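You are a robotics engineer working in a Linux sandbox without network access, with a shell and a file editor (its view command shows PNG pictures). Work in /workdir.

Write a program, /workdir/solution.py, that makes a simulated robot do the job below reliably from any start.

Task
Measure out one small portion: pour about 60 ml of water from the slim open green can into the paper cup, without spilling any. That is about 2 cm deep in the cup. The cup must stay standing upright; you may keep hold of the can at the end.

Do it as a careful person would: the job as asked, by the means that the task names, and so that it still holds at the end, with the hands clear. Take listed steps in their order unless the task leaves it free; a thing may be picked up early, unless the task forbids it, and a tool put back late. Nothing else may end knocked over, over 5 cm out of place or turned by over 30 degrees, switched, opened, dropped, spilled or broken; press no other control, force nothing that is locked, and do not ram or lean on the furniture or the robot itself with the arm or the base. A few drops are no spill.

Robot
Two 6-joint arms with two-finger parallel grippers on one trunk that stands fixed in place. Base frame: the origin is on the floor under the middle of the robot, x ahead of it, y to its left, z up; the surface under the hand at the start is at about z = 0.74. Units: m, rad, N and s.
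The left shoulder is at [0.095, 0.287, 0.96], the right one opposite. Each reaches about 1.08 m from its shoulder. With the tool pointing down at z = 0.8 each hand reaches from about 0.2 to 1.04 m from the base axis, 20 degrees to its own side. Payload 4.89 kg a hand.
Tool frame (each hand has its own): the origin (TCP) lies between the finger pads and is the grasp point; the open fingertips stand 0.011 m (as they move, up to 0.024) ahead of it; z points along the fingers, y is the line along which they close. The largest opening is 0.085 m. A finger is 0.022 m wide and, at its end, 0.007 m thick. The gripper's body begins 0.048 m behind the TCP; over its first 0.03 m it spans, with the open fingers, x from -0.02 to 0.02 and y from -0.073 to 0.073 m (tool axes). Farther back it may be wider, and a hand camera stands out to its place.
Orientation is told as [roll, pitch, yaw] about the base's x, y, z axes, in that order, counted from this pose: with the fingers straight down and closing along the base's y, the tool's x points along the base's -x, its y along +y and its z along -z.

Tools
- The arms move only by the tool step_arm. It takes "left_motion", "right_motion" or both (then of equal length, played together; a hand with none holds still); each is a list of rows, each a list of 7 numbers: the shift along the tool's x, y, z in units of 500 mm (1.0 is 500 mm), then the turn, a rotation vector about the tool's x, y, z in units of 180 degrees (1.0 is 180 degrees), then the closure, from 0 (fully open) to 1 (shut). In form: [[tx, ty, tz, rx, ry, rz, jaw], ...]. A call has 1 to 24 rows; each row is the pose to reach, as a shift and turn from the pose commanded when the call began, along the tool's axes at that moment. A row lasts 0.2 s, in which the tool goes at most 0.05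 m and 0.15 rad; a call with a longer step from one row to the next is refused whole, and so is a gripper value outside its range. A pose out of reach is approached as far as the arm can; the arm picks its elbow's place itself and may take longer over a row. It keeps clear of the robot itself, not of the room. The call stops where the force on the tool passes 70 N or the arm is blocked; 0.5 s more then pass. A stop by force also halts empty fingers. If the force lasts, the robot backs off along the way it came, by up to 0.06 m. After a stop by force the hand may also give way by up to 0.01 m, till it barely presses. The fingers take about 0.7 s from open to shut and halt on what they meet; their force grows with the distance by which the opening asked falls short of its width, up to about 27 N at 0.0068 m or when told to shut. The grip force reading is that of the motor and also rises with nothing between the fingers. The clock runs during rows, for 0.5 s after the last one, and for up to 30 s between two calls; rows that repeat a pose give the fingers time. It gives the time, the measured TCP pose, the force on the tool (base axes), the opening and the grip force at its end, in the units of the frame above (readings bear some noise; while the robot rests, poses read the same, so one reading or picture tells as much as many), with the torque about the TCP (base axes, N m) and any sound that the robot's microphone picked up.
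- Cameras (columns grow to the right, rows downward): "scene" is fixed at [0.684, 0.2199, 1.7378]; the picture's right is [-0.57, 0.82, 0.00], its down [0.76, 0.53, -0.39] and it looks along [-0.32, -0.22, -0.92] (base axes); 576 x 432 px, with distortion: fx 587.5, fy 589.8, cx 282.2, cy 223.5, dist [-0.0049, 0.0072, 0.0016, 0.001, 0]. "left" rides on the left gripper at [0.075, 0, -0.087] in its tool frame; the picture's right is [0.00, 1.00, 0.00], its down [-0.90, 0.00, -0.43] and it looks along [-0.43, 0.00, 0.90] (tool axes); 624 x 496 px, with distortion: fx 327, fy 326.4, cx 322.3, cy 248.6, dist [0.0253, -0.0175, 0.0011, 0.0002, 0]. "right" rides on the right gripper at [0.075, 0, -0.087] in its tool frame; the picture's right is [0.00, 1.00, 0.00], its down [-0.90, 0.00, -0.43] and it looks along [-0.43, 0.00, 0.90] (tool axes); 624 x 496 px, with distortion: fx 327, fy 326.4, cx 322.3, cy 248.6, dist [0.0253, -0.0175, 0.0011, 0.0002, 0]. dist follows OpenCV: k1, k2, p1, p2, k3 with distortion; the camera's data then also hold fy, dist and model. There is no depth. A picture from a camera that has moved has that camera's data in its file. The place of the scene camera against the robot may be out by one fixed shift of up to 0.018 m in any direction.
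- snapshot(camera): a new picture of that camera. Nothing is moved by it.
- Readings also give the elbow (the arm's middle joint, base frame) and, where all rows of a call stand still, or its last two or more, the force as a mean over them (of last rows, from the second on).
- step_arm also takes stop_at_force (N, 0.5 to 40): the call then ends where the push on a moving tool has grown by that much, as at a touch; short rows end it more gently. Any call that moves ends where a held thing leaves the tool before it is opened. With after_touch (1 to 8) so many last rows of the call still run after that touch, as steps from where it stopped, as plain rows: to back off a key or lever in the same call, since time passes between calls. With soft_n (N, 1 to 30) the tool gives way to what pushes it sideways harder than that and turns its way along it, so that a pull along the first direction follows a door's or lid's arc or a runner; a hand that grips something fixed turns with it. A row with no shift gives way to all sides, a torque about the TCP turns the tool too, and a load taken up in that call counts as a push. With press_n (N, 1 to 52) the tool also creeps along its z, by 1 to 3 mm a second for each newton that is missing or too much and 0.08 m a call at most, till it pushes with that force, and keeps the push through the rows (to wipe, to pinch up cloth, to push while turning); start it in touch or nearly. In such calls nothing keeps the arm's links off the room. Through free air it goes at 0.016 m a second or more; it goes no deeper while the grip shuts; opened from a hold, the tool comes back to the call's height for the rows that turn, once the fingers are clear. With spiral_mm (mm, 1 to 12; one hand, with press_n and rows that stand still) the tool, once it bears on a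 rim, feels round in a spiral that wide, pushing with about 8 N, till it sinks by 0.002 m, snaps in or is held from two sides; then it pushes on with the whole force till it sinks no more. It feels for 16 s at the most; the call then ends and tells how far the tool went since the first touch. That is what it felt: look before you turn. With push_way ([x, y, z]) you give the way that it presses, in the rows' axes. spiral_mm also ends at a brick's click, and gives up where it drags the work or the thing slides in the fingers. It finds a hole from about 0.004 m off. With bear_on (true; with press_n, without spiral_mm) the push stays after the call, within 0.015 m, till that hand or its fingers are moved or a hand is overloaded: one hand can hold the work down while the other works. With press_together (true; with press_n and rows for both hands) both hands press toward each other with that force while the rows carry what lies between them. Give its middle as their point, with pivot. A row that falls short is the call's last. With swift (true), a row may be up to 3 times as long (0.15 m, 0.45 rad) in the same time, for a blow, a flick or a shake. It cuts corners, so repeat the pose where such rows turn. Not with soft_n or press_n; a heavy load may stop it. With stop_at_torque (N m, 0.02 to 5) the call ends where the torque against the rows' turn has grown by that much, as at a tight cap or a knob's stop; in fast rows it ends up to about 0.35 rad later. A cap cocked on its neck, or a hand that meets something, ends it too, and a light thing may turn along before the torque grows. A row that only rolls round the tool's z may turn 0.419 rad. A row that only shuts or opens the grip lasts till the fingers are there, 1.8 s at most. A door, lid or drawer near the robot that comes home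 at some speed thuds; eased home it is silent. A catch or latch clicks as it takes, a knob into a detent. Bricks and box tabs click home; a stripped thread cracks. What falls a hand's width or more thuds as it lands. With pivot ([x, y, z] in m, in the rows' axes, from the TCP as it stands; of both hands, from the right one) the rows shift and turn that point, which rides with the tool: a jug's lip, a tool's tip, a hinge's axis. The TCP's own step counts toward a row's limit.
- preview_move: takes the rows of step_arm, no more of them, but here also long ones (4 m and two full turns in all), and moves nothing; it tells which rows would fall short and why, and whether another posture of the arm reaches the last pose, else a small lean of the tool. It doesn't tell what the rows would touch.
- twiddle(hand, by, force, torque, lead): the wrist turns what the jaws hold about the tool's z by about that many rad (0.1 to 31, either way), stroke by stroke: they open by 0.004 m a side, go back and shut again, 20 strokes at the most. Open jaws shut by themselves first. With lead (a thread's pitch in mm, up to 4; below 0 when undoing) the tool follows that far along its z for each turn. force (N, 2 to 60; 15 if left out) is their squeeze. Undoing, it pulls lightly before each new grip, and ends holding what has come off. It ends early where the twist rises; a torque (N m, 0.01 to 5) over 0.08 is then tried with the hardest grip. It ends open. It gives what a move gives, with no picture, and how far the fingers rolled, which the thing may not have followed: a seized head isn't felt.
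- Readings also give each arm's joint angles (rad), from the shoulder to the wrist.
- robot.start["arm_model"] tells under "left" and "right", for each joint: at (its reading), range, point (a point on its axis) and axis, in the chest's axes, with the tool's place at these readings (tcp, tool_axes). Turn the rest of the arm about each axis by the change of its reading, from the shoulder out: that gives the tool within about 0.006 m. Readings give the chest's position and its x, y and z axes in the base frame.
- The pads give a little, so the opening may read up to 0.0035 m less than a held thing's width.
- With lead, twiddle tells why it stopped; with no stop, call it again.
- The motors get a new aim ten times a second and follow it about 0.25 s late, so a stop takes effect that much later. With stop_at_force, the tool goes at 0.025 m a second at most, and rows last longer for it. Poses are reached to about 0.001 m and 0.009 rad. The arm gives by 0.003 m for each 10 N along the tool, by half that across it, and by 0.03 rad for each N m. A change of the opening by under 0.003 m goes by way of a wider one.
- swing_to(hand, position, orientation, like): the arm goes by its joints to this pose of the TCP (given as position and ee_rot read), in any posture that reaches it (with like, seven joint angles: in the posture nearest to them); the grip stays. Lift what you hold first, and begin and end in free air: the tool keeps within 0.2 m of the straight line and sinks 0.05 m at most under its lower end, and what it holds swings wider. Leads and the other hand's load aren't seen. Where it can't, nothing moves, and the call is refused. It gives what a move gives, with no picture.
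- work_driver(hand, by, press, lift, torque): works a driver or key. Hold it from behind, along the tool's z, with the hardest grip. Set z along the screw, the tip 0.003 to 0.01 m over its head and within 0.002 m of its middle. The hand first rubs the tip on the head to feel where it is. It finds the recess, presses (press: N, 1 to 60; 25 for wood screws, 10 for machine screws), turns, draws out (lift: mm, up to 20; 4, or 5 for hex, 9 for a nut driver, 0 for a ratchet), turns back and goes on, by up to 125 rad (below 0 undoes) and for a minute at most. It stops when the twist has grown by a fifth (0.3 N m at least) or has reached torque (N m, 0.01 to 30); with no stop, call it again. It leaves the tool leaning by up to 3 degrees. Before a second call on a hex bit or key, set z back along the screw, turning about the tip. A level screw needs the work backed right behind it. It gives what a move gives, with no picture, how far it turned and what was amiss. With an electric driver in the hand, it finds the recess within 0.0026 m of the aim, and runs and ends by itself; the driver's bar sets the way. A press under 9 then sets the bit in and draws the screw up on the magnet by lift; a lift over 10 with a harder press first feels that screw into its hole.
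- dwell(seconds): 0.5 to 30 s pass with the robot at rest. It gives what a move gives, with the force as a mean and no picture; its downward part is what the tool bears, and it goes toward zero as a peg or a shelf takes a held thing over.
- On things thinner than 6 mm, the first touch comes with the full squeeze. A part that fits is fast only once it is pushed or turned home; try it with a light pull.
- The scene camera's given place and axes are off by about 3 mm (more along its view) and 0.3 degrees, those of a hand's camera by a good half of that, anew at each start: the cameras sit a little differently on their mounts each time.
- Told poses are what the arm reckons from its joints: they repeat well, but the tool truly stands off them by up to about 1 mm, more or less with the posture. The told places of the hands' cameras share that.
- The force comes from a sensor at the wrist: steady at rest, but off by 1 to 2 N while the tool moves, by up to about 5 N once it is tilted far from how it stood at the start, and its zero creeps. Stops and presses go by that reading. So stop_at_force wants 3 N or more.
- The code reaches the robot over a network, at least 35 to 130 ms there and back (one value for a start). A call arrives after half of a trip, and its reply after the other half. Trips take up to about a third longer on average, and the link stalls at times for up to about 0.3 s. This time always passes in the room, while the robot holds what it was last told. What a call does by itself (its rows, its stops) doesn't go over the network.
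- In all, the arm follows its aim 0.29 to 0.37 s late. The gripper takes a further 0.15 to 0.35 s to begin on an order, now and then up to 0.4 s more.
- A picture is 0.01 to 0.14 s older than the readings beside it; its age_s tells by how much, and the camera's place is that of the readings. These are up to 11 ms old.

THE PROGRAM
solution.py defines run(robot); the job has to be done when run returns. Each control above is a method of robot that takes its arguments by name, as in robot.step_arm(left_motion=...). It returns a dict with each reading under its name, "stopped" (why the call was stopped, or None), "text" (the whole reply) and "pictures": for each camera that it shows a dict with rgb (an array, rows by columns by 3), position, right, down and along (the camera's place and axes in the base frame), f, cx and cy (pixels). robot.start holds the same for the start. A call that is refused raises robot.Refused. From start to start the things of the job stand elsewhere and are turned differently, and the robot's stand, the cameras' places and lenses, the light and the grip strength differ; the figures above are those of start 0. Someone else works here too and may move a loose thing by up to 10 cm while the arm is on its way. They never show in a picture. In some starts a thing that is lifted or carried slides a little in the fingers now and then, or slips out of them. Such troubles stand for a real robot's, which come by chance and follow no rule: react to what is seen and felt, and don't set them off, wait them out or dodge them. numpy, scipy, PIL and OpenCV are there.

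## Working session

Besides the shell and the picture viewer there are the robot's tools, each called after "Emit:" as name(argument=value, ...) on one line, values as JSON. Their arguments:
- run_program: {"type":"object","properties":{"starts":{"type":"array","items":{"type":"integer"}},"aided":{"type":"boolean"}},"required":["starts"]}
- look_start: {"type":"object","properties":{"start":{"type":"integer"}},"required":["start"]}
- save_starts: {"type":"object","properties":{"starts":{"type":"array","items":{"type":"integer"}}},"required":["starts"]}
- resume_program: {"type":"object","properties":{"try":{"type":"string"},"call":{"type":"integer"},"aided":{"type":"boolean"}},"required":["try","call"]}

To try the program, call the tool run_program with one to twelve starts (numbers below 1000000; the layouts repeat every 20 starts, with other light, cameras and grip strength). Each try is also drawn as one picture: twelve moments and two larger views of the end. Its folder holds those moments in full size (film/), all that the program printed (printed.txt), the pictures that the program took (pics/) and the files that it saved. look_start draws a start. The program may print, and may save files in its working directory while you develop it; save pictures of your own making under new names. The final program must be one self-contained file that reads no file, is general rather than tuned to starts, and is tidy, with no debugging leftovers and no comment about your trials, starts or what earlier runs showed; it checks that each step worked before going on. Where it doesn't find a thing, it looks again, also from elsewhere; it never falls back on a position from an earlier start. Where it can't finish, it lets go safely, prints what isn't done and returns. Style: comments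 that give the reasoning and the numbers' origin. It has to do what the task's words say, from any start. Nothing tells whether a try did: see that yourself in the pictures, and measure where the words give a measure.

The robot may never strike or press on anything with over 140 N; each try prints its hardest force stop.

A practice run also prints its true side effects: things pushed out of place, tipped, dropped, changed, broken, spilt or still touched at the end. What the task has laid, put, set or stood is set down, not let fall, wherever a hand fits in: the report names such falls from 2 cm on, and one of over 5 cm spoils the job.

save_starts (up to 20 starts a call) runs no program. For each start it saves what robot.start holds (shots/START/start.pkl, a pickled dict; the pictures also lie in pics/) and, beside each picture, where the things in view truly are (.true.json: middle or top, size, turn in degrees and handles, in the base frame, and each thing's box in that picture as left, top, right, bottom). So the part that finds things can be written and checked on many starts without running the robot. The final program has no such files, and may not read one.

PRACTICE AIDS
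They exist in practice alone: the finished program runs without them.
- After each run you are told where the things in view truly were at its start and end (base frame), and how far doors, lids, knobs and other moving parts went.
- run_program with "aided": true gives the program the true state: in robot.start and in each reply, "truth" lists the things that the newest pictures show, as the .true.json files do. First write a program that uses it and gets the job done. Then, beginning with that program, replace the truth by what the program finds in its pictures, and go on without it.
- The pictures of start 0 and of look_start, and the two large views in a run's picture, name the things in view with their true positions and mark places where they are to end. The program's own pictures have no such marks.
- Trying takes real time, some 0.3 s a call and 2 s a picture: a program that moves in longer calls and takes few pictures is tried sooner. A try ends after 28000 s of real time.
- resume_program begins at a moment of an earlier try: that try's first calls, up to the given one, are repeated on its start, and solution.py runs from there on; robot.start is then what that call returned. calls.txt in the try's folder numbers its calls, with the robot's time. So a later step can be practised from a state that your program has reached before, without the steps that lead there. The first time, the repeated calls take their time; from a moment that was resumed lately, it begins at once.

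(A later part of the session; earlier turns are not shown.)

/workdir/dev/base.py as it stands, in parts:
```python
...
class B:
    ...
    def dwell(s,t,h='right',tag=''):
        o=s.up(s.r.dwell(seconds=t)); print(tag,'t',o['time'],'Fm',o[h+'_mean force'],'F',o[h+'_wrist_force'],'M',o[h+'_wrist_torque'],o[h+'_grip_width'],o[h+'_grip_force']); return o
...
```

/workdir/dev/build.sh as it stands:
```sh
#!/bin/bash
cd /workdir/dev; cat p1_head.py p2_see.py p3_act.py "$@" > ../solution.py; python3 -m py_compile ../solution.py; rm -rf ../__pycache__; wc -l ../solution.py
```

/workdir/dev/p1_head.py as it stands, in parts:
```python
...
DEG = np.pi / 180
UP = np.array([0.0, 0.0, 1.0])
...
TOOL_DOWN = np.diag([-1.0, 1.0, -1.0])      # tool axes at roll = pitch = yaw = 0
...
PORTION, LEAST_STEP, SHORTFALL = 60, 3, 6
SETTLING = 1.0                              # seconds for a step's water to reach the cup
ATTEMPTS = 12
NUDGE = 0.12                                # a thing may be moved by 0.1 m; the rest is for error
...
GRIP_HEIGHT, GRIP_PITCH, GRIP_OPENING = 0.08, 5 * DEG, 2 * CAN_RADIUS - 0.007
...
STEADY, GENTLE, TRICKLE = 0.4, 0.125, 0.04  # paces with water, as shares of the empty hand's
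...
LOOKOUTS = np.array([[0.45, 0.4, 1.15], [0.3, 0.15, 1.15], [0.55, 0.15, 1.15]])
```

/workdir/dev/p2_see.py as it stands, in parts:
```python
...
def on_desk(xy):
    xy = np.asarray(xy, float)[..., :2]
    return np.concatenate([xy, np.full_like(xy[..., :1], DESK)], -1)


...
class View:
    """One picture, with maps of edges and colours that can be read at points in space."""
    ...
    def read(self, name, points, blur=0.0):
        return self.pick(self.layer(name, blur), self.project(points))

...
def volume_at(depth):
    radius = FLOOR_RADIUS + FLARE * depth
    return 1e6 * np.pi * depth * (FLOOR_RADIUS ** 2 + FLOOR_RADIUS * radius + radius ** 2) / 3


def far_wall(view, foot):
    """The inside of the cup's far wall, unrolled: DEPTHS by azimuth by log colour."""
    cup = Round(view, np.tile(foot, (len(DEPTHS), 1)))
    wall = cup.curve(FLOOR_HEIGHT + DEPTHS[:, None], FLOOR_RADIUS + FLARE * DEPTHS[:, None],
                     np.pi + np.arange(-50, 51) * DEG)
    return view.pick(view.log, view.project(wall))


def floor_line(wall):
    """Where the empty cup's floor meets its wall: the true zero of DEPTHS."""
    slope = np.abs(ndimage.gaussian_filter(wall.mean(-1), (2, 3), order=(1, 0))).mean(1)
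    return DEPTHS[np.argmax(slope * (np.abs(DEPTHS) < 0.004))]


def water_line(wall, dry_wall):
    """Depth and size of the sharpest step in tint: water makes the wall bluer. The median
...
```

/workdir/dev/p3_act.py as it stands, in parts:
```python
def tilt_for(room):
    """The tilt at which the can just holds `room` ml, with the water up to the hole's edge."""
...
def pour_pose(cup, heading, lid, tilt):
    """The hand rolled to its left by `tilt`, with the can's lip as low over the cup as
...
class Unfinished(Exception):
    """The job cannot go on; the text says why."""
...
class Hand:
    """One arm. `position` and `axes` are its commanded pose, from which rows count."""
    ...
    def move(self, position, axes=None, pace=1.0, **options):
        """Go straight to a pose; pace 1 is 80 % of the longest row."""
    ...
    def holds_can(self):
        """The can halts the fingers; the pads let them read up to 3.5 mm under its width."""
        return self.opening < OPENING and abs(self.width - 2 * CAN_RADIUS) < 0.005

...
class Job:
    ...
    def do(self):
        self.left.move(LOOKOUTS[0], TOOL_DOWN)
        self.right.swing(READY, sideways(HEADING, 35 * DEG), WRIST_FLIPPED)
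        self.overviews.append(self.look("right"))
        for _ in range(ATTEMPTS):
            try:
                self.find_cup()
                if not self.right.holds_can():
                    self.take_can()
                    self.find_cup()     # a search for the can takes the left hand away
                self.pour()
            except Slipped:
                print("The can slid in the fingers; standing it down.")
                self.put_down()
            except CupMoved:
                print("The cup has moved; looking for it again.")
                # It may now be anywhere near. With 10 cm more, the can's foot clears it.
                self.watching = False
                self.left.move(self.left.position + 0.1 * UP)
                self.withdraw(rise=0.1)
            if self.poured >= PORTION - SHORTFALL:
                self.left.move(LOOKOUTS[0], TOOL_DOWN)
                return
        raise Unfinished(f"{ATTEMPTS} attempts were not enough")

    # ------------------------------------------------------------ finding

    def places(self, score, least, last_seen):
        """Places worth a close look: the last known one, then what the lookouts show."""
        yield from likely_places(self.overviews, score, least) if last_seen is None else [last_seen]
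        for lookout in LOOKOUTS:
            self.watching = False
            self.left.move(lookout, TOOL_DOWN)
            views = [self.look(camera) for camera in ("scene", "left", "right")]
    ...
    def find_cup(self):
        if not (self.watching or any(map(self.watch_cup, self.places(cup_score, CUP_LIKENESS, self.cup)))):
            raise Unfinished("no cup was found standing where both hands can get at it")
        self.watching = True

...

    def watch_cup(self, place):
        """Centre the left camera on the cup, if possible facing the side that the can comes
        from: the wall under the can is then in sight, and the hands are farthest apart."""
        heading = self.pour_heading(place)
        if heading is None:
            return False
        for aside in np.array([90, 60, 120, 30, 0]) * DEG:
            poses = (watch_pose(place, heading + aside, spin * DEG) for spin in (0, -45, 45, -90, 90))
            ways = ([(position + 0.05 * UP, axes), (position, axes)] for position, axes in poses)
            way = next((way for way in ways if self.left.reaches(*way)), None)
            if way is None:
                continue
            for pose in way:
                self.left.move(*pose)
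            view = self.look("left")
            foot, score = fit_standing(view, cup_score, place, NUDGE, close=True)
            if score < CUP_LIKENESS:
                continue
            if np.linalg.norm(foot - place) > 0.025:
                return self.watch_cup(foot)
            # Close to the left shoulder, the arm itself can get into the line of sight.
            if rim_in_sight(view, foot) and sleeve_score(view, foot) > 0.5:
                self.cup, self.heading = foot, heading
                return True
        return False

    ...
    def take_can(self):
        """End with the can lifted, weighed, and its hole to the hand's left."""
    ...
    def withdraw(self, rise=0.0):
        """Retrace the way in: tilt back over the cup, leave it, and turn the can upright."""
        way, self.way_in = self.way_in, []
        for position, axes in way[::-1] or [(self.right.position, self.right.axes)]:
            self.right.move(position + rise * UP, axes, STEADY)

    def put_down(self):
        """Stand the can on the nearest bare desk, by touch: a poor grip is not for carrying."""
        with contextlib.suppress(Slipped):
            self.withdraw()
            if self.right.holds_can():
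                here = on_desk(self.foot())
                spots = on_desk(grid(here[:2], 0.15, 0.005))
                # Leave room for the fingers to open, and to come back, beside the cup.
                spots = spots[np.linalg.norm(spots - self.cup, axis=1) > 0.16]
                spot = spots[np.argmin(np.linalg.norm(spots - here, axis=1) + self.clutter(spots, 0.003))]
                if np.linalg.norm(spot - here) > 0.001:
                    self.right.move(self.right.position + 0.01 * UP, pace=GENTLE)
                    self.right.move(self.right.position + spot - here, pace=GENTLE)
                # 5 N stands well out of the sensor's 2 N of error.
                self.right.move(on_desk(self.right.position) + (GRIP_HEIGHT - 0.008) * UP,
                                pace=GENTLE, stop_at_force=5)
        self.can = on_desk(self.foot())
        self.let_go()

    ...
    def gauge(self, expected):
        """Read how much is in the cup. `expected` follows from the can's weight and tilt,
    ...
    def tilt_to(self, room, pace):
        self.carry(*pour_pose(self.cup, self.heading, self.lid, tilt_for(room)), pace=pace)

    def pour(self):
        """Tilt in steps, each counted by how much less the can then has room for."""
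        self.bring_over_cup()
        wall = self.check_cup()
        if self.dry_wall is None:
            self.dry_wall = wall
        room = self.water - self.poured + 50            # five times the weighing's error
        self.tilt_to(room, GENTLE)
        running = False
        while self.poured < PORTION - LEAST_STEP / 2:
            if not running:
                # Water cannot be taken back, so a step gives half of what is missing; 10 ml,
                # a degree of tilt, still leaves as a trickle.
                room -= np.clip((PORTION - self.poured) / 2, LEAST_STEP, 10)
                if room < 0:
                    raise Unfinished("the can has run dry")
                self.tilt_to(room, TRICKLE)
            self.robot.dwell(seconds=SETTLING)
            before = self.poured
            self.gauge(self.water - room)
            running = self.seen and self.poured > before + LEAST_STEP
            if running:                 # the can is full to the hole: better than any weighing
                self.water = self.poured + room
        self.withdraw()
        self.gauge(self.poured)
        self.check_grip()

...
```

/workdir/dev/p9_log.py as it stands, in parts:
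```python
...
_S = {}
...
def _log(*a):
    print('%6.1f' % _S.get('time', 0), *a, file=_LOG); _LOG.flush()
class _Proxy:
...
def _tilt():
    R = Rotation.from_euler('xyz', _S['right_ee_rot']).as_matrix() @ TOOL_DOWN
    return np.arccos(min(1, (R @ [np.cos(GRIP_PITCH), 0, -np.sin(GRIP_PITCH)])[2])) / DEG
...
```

Emit:
resume_program(try="012_start2", call=28)

```text
start 2: the program ran to its end; ended at 147 s after 97 calls; force stops 0; side effects: none; picture: runs/015_start2/film.png
truly, at the start (base frame, m): open slim can middle [0.714, -0.029, 0.817], turned -143.0 degrees; paper cup middle [0.493, 0.14, 0.796], turned -29.0 degrees; back sanitizer bottle pump middle [0.579, 0.42, 0.942], slid to -0.0 (shut 0.0, open 0.013); front sanitizer bottle pump middle [0.55, 0.512, 0.95], slid to -0.0 (shut 0.0, open 0.013); back sanitizer bottle middle [0.582, 0.422, 0.831], turned -160.0 degrees; marker cap middle [0.58, 0.319, 0.75], turned 46.0 degrees; tick key middle [0.632, 0.18, 0.758], slid to 0.0 (shut 0.0, open 0.003); marker middle [0.613, 0.285, 0.749], turned 46.0 degrees; escape key middle [0.644, 0.198, 0.759], slid to 0.0 (shut 0.0, open 0.003); tab key middle [0.625, 0.162, 0.757], slid to 0.0 (shut 0.0, open 0.003); caps key middle [0.616, 0.144, 0.756], slid to 0.0 (shut 0.0, open 0.003); one key middle [0.647, 0.169, 0.758], slid to 0.0 (shut 0.0, open 0.003); control key middle [0.591, 0.116, 0.754], slid to 0.0 (shut 0.0, open 0.003); shift key middle [0.61, 0.126, 0.755], slid to 0.0 (shut 0.0, open 0.003); front sanitizer bottle middle [0.547, 0.509, 0.835], turned 172.0 degrees; letter q key middle [0.645, 0.148, 0.757], slid to 0.0 (shut 0.0, open 0.003)
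truly, at the end (base frame, m): open slim can middle [0.706, -0.04, 0.825], turned -143.0 degrees; paper cup middle [0.493, 0.14, 0.796], turned -29.0 degrees; second alt key middle [0.748, 0.009, 0.754], slid to 0.0 (shut 0.0, open 0.003); system key middle [0.768, -0.004, 0.754], slid to 0.0 (shut 0.0, open 0.003); comma key middle [0.745, 0.034, 0.755], slid to 0.0 (shut 0.0, open 0.003); point key middle [0.761, 0.023, 0.755], slid to 0.0 (shut 0.0, open 0.003); menu key middle [0.787, -0.018, 0.754], slid to 0.0 (shut 0.0, open 0.003); letter m key middle [0.729, 0.045, 0.755], slid to 0.0 (shut 0.0, open 0.003); slash key middle [0.776, 0.013, 0.755], slid to 0.0 (shut 0.0, open 0.003); space key middle [0.689, 0.049, 0.754], slid to 0.0 (shut 0.0, open 0.003); letter n key middle [0.714, 0.055, 0.755], slid to 0.0 (shut 0.0, open 0.003); letter l key middle [0.764, 0.044, 0.756], slid to 0.0 (shut 0.0, open 0.003); second control key middle [0.807, -0.031, 0.754], slid to 0.0 (shut 0.0, open 0.003); letter k key middle [0.748, 0.055, 0.756], slid to 0.0 (shut 0.0, open 0.003); semicolon key middle [0.779, 0.034, 0.756], slid to 0.0 (shut 0.0, open 0.003); second shift key middle [0.806, -0.007, 0.755], slid to 0.0 (shut 0.0, open 0.003)
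truly, parts that move: back sanitizer bottle pump slides from 0 (shut) to 13 (open) mm: -0 at the start, -0 to -0 on the way, -0 at the end; front sanitizer bottle pump slides from 0 (shut) to 13 (open) mm: -0 at the start, -0 to -0 on the way, -0 at the end; tick key slides from 0 (shut) to 3 (open) mm: 0 at the start, 0 to 0 on the way, 0 at the end; escape key slides from 0 (shut) to 3 (open) mm: 0 at the start, 0 to 0 on the way, 0 at the end; tab key slides from 0 (shut) to 3 (open) mm: 0 at the start, 0 to 0 on the way, 0 at the end; caps key slides from 0 (shut) to 3 (open) mm: 0 at the start, 0 to 0 on the way, 0 at the end; one key slides from 0 (shut) to 3 (open) mm: 0 at the start, 0 to 0 on the way, 0 at the end; control key slides from 0 (shut) to 3 (open) mm: 0 at the start, 0 to 0 on the way, 0 at the end
WEIGHT 125.2 +- 2.9 [ 14. 116.   7. 136.   2. 129.  15. 138.  12. 139.   8. 139.   4. 132.
   9. 133.]
```

Emit:
resume_program(try="013_start2", call=144)

```text
start 2: the program ran to its end; ended at 271 s after 97 calls; force stops 0; side effects: none; picture: runs/016_start2/film.png
truly, at the start (base frame, m): open slim can middle [0.714, -0.029, 0.817], turned -143.0 degrees; paper cup middle [0.493, 0.14, 0.796], turned -29.0 degrees; back sanitizer bottle pump middle [0.579, 0.42, 0.942], slid to -0.0 (shut 0.0, open 0.013); front sanitizer bottle pump middle [0.55, 0.512, 0.95], slid to -0.0 (shut 0.0, open 0.013); back sanitizer bottle middle [0.582, 0.422, 0.831], turned -160.0 degrees; marker cap middle [0.58, 0.319, 0.75], turned 46.0 degrees; tick key middle [0.632, 0.18, 0.758], slid to 0.0 (shut 0.0, open 0.003); marker middle [0.613, 0.285, 0.749], turned 46.0 degrees; escape key middle [0.644, 0.198, 0.759], slid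 to 0.0 (shut 0.0, open 0.003); tab key middle [0.625, 0.162, 0.757], slid to 0.0 (shut 0.0, open 0.003); caps key middle [0.616, 0.144, 0.756], slid to 0.0 (shut 0.0, open 0.003); one key middle [0.647, 0.169, 0.758], slid to 0.0 (shut 0.0, open 0.003); control key middle [0.591, 0.116, 0.754], slid to 0.0 (shut 0.0, open 0.003); shift key middle [0.61, 0.126, 0.755], slid to 0.0 (shut 0.0, open 0.003); front sanitizer bottle middle [0.547, 0.509, 0.835], turned 172.0 degrees; letter q key middle [0.645, 0.148, 0.757], slid to 0.0 (shut 0.0, open 0.003)
truly, at the end (base frame, m): open slim can middle [0.613, -0.007, 0.825], turned -142.0 degrees; paper cup middle [0.493, 0.14, 0.796], turned -29.0 degrees; space key middle [0.689, 0.049, 0.754], slid to 0.0 (shut 0.0, open 0.003); alt key middle [0.63, 0.089, 0.754], slid to 0.0 (shut 0.0, open 0.003); letter c key middle [0.667, 0.087, 0.755], slid to 0.0 (shut 0.0, open 0.003); letter v key middle [0.682, 0.077, 0.755], slid to 0.0 (shut 0.0, open 0.003); function key middle [0.611, 0.102, 0.754], slid to 0.0 (shut 0.0, open 0.003); letter x key middle [0.651, 0.098, 0.755], slid to 0.0 (shut 0.0, open 0.003); letter b key middle [0.698, 0.066, 0.755], slid to 0.0 (shut 0.0, open 0.003); letter z key middle [0.635, 0.109, 0.755], slid to 0.0 (shut 0.0, open 0.003); letter n key middle [0.714, 0.055, 0.755], slid to 0.0 (shut 0.0, open 0.003); control key middle [0.591, 0.116, 0.754], slid to 0.0 (shut 0.0, open 0.003); letter f key middle [0.685, 0.098, 0.756], slid to 0.0 (shut 0.0, open 0.003); letter m key middle [0.729, 0.045, 0.755], slid to 0.0 (shut 0.0, open 0.003); letter d key middle [0.669, 0.108, 0.756], slid to 0.0 (shut 0.0, open 0.003); letter g key middle [0.701, 0.087, 0.756], slid to 0.0 (shut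 0.0, open 0.003)
truly, parts that move: back sanitizer bottle pump slides from 0 (shut) to 13 (open) mm: -0 at the start, -0 to -0 on the way, -0 at the end; front sanitizer bottle pump slides from 0 (shut) to 13 (open) mm: -0 at the start, -0 to -0 on the way, -0 at the end; tick key slides from 0 (shut) to 3 (open) mm: 0 at the start, 0 to 0 on the way, 0 at the end; escape key slides from 0 (shut) to 3 (open) mm: 0 at the start, 0 to 0 on the way, 0 at the end; tab key slides from 0 (shut) to 3 (open) mm: 0 at the start, 0 to 0 on the way, 0 at the end; caps key slides from 0 (shut) to 3 (open) mm: 0 at the start, 0 to 0 on the way, 0 at the end; one key slides from 0 (shut) to 3 (open) mm: 0 at the start, 0 to 0 on the way, 0 at the end; control key slides from 0 (shut) to 3 (open) mm: 0 at the start, 0 to 0 on the way, 0 at the end
WEIGHT 60.2 +- 3.7 [21. 74. 15. 89. 10. 75. 21. 80.  9. 80. 25. 78. 20. 74. 28. 65.]
```

Emit:
resume_program(try="012_start7", call=113)

```text
start 7: the program ran to its end; ended at 245 s after 97 calls; force stops 0; side effects: none; picture: runs/017_start7/film.png
truly, at the start (base frame, m): open slim can middle [0.664, -0.03, 0.817], turned -143.0 degrees; paper cup middle [0.432, 0.165, 0.796], turned -101.0 degrees; back sanitizer bottle pump middle [0.529, 0.42, 0.942], slid to -0.0 (shut 0.0, open 0.013); front sanitizer bottle pump middle [0.5, 0.511, 0.95], slid to -0.0 (shut 0.0, open 0.013); back sanitizer bottle middle [0.533, 0.421, 0.831], turned -160.0 degrees; marker cap middle [0.53, 0.319, 0.75], turned 46.0 degrees; marker middle [0.564, 0.285, 0.749], turned 46.0 degrees; escape key middle [0.594, 0.198, 0.759], slid to 0.0 (shut 0.0, open 0.003); tick key middle [0.582, 0.18, 0.758], slid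 to 0.0 (shut 0.0, open 0.003); tab key middle [0.575, 0.161, 0.757], slid to 0.0 (shut 0.0, open 0.003); front sanitizer bottle middle [0.497, 0.509, 0.835], turned 172.0 degrees; one key middle [0.598, 0.169, 0.758], slid to 0.0 (shut 0.0, open 0.003); caps key middle [0.566, 0.144, 0.756], slid to 0.0 (shut 0.0, open 0.003); space key middle [0.639, 0.049, 0.754], slid to 0.0 (shut 0.0, open 0.003); second alt key middle [0.698, 0.009, 0.754], slid to 0.0 (shut 0.0, open 0.003); function one key middle [0.626, 0.176, 0.759], slid to 0.0 (shut 0.0, open 0.003)
truly, at the end (base frame, m): open slim can middle [0.547, 0.017, 0.825], turned -148.0 degrees; paper cup middle [0.432, 0.165, 0.796], turned -101.0 degrees; alt key middle [0.58, 0.089, 0.754], slid to 0.0 (shut 0.0, open 0.003); function key middle [0.561, 0.102, 0.754], slid to 0.0 (shut 0.0, open 0.003); letter x key middle [0.601, 0.098, 0.755], slid to 0.0 (shut 0.0, open 0.003); space key middle [0.639, 0.049, 0.754], slid to 0.0 (shut 0.0, open 0.003); letter c key middle [0.617, 0.087, 0.755], slid to 0.0 (shut 0.0, open 0.003); letter z key middle [0.585, 0.109, 0.755], slid to 0.0 (shut 0.0, open 0.003); control key middle [0.541, 0.116, 0.754], slid to 0.0 (shut 0.0, open 0.003); letter v key middle [0.632, 0.076, 0.755], slid to 0.0 (shut 0.0, open 0.003); shift key middle [0.56, 0.126, 0.755], slid to 0.0 (shut 0.0, open 0.003); letter b key middle [0.648, 0.066, 0.755], slid to 0.0 (shut 0.0, open 0.003); letter d key middle [0.619, 0.108, 0.756], slid to 0.0 (shut 0.0, open 0.003); letter s key middle [0.604, 0.119, 0.756], slid to 0.0 (shut 0.0, open 0.003); letter f key middle [0.635, 0.097, 0.756], slid to 0.0 (shut 0.0, open 0.003); letter a key middle [0.588, 0.13, 0.756], slid to 0.0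 (shut 0.0, open 0.003)
truly, parts that move: back sanitizer bottle pump slides from 0 (shut) to 13 (open) mm: -0 at the start, -0 to -0 on the way, -0 at the end; front sanitizer bottle pump slides from 0 (shut) to 13 (open) mm: -0 at the start, -0 to -0 on the way, -0 at the end; escape key slides from 0 (shut) to 3 (open) mm: 0 at the start, 0 to 0 on the way, 0 at the end; tick key slides from 0 (shut) to 3 (open) mm: 0 at the start, 0 to 0 on the way, 0 at the end; tab key slides from 0 (shut) to 3 (open) mm: 0 at the start, 0 to 0 on the way, 0 at the end; one key slides from 0 (shut) to 3 (open) mm: 0 at the start, 0 to 0 on the way, 0 at the end; caps key slides from 0 (shut) to 3 (open) mm: 0 at the start, 0 to 0 on the way, 0 at the end; space key slides from 0 (shut) to 3 (open) mm: 0 at the start, 0 to 0 on the way, 0 at the end
WEIGHT 64.9 +- 4.2 [-80. -32. -82. -22. -78. -13. -70.  -3. -78. -21. -72.  -9. -90. -11.
 -92.  -4.]
```

Emit:
resume_program(try="012_start7", call=28)

```text
start 7: the program ran to its end; ended at 151 s after 97 calls; force stops 0; side effects: none; picture: runs/018_start7/film.png
truly, at the start (base frame, m): open slim can middle [0.664, -0.03, 0.817], turned -143.0 degrees; paper cup middle [0.432, 0.165, 0.796], turned -101.0 degrees; back sanitizer bottle pump middle [0.529, 0.42, 0.942], slid to -0.0 (shut 0.0, open 0.013); front sanitizer bottle pump middle [0.5, 0.511, 0.95], slid to -0.0 (shut 0.0, open 0.013); back sanitizer bottle middle [0.533, 0.421, 0.831], turned -160.0 degrees; marker cap middle [0.53, 0.319, 0.75], turned 46.0 degrees; marker middle [0.564, 0.285, 0.749], turned 46.0 degrees; escape key middle [0.594, 0.198, 0.759], slid to 0.0 (shut 0.0, open 0.003); tick key middle [0.582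, 0.18, 0.758], slid to 0.0 (shut 0.0, open 0.003); tab key middle [0.575, 0.161, 0.757], slid to 0.0 (shut 0.0, open 0.003); front sanitizer bottle middle [0.497, 0.509, 0.835], turned 172.0 degrees; one key middle [0.598, 0.169, 0.758], slid to 0.0 (shut 0.0, open 0.003); caps key middle [0.566, 0.144, 0.756], slid to 0.0 (shut 0.0, open 0.003); space key middle [0.639, 0.049, 0.754], slid to 0.0 (shut 0.0, open 0.003); second alt key middle [0.698, 0.009, 0.754], slid to 0.0 (shut 0.0, open 0.003); function one key middle [0.626, 0.176, 0.759], slid to 0.0 (shut 0.0, open 0.003)
truly, at the end (base frame, m): open slim can middle [0.655, -0.039, 0.825], turned -142.0 degrees; paper cup middle [0.432, 0.165, 0.796], turned -101.0 degrees; second alt key middle [0.698, 0.009, 0.754], slid to 0.0 (shut 0.0, open 0.003); system key middle [0.718, -0.005, 0.754], slid to 0.0 (shut 0.0, open 0.003); comma key middle [0.695, 0.034, 0.755], slid to 0.0 (shut 0.0, open 0.003); point key middle [0.711, 0.023, 0.755], slid to 0.0 (shut 0.0, open 0.003); menu key middle [0.737, -0.018, 0.754], slid to 0.0 (shut 0.0, open 0.003); letter m key middle [0.679, 0.044, 0.755], slid to 0.0 (shut 0.0, open 0.003); slash key middle [0.726, 0.012, 0.755], slid to 0.0 (shut 0.0, open 0.003); space key middle [0.639, 0.049, 0.754], slid to 0.0 (shut 0.0, open 0.003); letter n key middle [0.664, 0.055, 0.755], slid to 0.0 (shut 0.0, open 0.003); letter l key middle [0.714, 0.044, 0.756], slid to 0.0 (shut 0.0, open 0.003); letter k key middle [0.698, 0.055, 0.756], slid to 0.0 (shut 0.0, open 0.003); semicolon key middle [0.729, 0.033, 0.756], slid to 0.0 (shut 0.0, open 0.003); second control key middle [0.757, -0.031, 0.754], slid to 0.0 (shut 0.0, open 0.003); letter b key middle [0.648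, 0.066, 0.755], slid to 0.0 (shut 0.0, open 0.003)
truly, parts that move: back sanitizer bottle pump slides from 0 (shut) to 13 (open) mm: -0 at the start, -0 to -0 on the way, -0 at the end; front sanitizer bottle pump slides from 0 (shut) to 13 (open) mm: -0 at the start, -0 to -0 on the way, -0 at the end; escape key slides from 0 (shut) to 3 (open) mm: 0 at the start, 0 to 0 on the way, 0 at the end; tick key slides from 0 (shut) to 3 (open) mm: 0 at the start, 0 to 0 on the way, 0 at the end; tab key slides from 0 (shut) to 3 (open) mm: 0 at the start, 0 to 0 on the way, 0 at the end; one key slides from 0 (shut) to 3 (open) mm: 0 at the start, 0 to 0 on the way, 0 at the end; caps key slides from 0 (shut) to 3 (open) mm: 0 at the start, 0 to 0 on the way, 0 at the end; space key slides from 0 (shut) to 3 (open) mm: 0 at the start, 0 to 0 on the way, 0 at the end
WEIGHT 122.1 +- 3.2 [ -87.   31.  -77.   31.  -97.   35.  -90.   40.  -80.   34. -105.   32.
  -85.   28.  -90.   30.]
```

```bash
cd /workdir/dev && cat > x_hold.py <<'E'

def run(robot):
    robot = _Proxy(robot)
    r = Hand(robot, 'right'); r.opening = GRIP_OPENING
    cup = on_desk([0.4921, 0.1397]); lid = np.array([.0737, .0004, -.0096]); h = 38 * DEG
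    look = lambda: far_wall(View(robot.snapshot(camera='left')['pictures']['left']), cup)
    dry = look()
    for room in (104, 94, 84, 74, 64, 54, 49, 44):
        r.move(*pour_pose(cup, h, lid, tilt_for(room)), pace=TRICKLE)
        t0 = _S['time']; out = []
        for i in range(2 if room > 90 else 9):
            robot.dwell(seconds=0.5)
            d, s = water_line(look(), dry); out.append('%.1f:%.0f' % (_S['time'] - t0, volume_at(d - floor_line(dry))))
        _log('ROOM', room, 'tilt %.2f want %.2f' % (_tilt(), tilt_for(room) / DEG), *out)
    r.move(*pour_pose(cup, h, lid, 60 * DEG), pace=GENTLE)
E
./build.sh p9_log.py x_hold.py
```

```text
944 ../solution.py
```

Emit:
resume_program(try="012_start2", call=73)

```text
start 2: the program ran to its end; ended at 172 s after 127 calls; force stops 0; side effects: none; picture: runs/019_start2/film.png
truly, at the start (base frame, m): open slim can middle [0.714, -0.029, 0.817], turned -143.0 degrees; paper cup middle [0.493, 0.14, 0.796], turned -29.0 degrees; back sanitizer bottle pump middle [0.579, 0.42, 0.942], slid to -0.0 (shut 0.0, open 0.013); front sanitizer bottle pump middle [0.55, 0.512, 0.95], slid to -0.0 (shut 0.0, open 0.013); back sanitizer bottle middle [0.582, 0.422, 0.831], turned -160.0 degrees; marker cap middle [0.58, 0.319, 0.75], turned 46.0 degrees; tick key middle [0.632, 0.18, 0.758], slid to 0.0 (shut 0.0, open 0.003); marker middle [0.613, 0.285, 0.749], turned 46.0 degrees; escape key middle [0.644, 0.198, 0.759], slid to 0.0 (shut 0.0, open 0.003); tab key middle [0.625, 0.162, 0.757], slid to 0.0 (shut 0.0, open 0.003); caps key middle [0.616, 0.144, 0.756], slid to 0.0 (shut 0.0, open 0.003); one key middle [0.647, 0.169, 0.758], slid to 0.0 (shut 0.0, open 0.003); control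 key middle [0.591, 0.116, 0.754], slid to 0.0 (shut 0.0, open 0.003); shift key middle [0.61, 0.126, 0.755], slid to 0.0 (shut 0.0, open 0.003); front sanitizer bottle middle [0.547, 0.509, 0.835], turned 172.0 degrees; letter q key middle [0.645, 0.148, 0.757], slid to 0.0 (shut 0.0, open 0.003)
truly, at the end (base frame, m): open slim can middle [0.556, 0.064, 0.864], turned -147.0 degrees; paper cup middle [0.493, 0.14, 0.796], turned -29.0 degrees; control key middle [0.591, 0.116, 0.754], slid to 0.0 (shut 0.0, open 0.003); function key middle [0.611, 0.102, 0.754], slid to 0.0 (shut 0.0, open 0.003); alt key middle [0.63, 0.089, 0.754], slid to 0.0 (shut 0.0, open 0.003); shift key middle [0.61, 0.126, 0.755], slid to 0.0 (shut 0.0, open 0.003); letter z key middle [0.635, 0.109, 0.755], slid to 0.0 (shut 0.0, open 0.003); caps key middle [0.616, 0.144, 0.756], slid to 0.0 (shut 0.0, open 0.003); letter x key middle [0.651, 0.098, 0.755], slid to 0.0 (shut 0.0, open 0.003); letter a key middle [0.638, 0.13, 0.756], slid to 0.0 (shut 0.0, open 0.003); letter s key middle [0.654, 0.119, 0.756], slid to 0.0 (shut 0.0, open 0.003); letter c key middle [0.667, 0.087, 0.755], slid to 0.0 (shut 0.0, open 0.003); tab key middle [0.625, 0.162, 0.757], slid to 0.0 (shut 0.0, open 0.003); letter q key middle [0.645, 0.148, 0.757], slid to 0.0 (shut 0.0, open 0.003); letter d key middle [0.669, 0.108, 0.756], slid to 0.0 (shut 0.0, open 0.003); letter w key middle [0.66, 0.137, 0.757], slid to 0.0 (shut 0.0, open 0.003)
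truly, parts that move: back sanitizer bottle pump slides from 0 (shut) to 13 (open) mm: -0 at the start, -0 to -0 on the way, -0 at the end; front sanitizer bottle pump slides from 0 (shut) to 13 (open) mm: -0 at the start, -0 to -0 on the way, -0 at the end; tick key slides from 0 (shut) to 3 (open) mm: 0 at the start, 0 to 0 on the way, 0 at the end; escape key slides from 0 (shut) to 3 (open) mm: 0 at the start, 0 to 0 on the way, 0 at the end; tab key slides from 0 (shut) to 3 (open) mm: 0 at the start, 0 to 0 on the way, 0 at the end; caps key slides from 0 (shut) to 3 (open) mm: 0 at the start, 0 to 0 on the way, 0 at the end; one key slides from 0 (shut) to 3 (open) mm: 0 at the start, 0 to 0 on the way, 0 at the end; control key slides from 0 (shut) to 3 (open) mm: 0 at the start, 0 to 0 on the way, 0 at the end
```

```bash
cd /workdir/dev && grep ROOM ../runs/019*/log.txt
```

```text
  86.5 ROOM 104 tilt 78.84 want 78.92 1.0:36 2.3:-10
  90.3 ROOM 94 tilt 79.52 want 79.89 1.0:-1 2.2:2
 102.7 ROOM 84 tilt 80.54 want 80.88 1.1:9 2.3:11 3.5:15 4.7:14 5.9:15 7.1:23 8.3:23 9.6:23 10.8:22
 115.0 ROOM 74 tilt 81.74 want 81.89 1.0:28 2.2:32 3.5:32 4.7:33 5.9:33 7.1:32 8.3:33 9.5:33 10.7:33
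 127.4 ROOM 64 tilt 82.59 want 82.93 1.1:39 2.3:42 3.5:43 4.7:45 5.9:45 7.1:46 8.3:47 9.5:48 10.7:49
 139.8 ROOM 54 tilt 83.76 want 84.01 1.1:51 2.3:54 3.5:54 4.7:55 5.9:55 7.1:55 8.3:57 9.5:56 10.8:56
 152.0 ROOM 49 tilt 84.46 want 84.57 1.0:57 2.2:60 3.5:61 4.7:61 5.9:60 7.1:62 8.4:62 9.6:62 10.8:62
 164.2 ROOM 44 tilt 85.09 want 85.14 1.1:62 2.3:62 3.5:64 4.7:63 6.0:64 7.2:64 8.4:63 9.6:64 10.8:63
```

```bash
cd /workdir/dev && python3 - <<'E'
import re
h=open('p1_head.py').read()
h=h.replace('''SETTLING = 1.0                              # seconds for a step's water to reach the cup
''','''SETTLING = 4.0                              # seconds for a step to trickle out and come to rest
''')
open('p1_head.py','w').write(h)
s=open('p3_act.py').read()
old=s[s.index("        running = False\n"):s.index("        self.withdraw()\n        self.gauge(self.poured)")]
new='''        totals, running = [], False
        while self.poured < PORTION - LEAST_STEP / 2:
            if not running:
                # Water cannot be taken back, so a step frees half of what the can has yet to
                # give; 10 ml, a degree of tilt, still leaves as a trickle.
                room -= np.clip((PORTION + room - self.water) / 2, LEAST_STEP, 10)
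                if room < 0:
                    raise Unfinished("the can has run dry")
                self.tilt_to(room, TRICKLE)
            self.robot.dwell(seconds=SETTLING if self.poured else SETTLING / 4)
            before = self.poured
            self.gauge(self.water - room)
            running = self.seen and self.poured > before + LEAST_STEP
            if running:
                # The can is full to the hole, which tells more than any weighing. The water
                # line trails the tilt, so the highest sum counts.
                totals.append(self.poured + room)
                self.water = max(totals)
'''
s=s.replace(old,new)

old=s[s.index("        for _ in range(ATTEMPTS):\n            try:\n                self.find_cup()"):s.index("    # ------------------------------------------------------------ finding")]
new='''        for _ in range(ATTEMPTS):
            try:
                self.attempt()
            except Slipped:
                print("The can slid in the fingers; standing it down.")
                self.put_down()
            if self.poured >= PORTION - SHORTFALL:
                self.left.move(LOOKOUTS[0], TOOL_DOWN)
                return
        raise Unfinished(f"{ATTEMPTS} attempts were not enough")

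    def attempt(self):
        """Go on from wherever the job stands."""
        self.find_cup()
        if not self.right.holds_can():
            self.take_can()
            self.find_cup()             # a search for the can takes the left hand away
        try:
            self.pour()
        except CupMoved:
            print("The cup has moved; looking for it again.")
            # It may now be anywhere near. With 10 cm more, the can's foot clears it.
            self.watching = False
            self.left.move(self.left.position + 0.1 * UP)
            self.withdraw(rise=0.1)

'''
s=s.replace(old,new)
s=s.replace("def watch_cup(self, place):","def watch_cup(self, place, follows=2):")
s=s.replace("                return self.watch_cup(foot)\n","                return follows > 0 and self.watch_cup(foot, follows - 1)\n")
open('p3_act.py','w').write(s)
E
./build.sh p9_log.py
```

```text
937 ../solution.py
```

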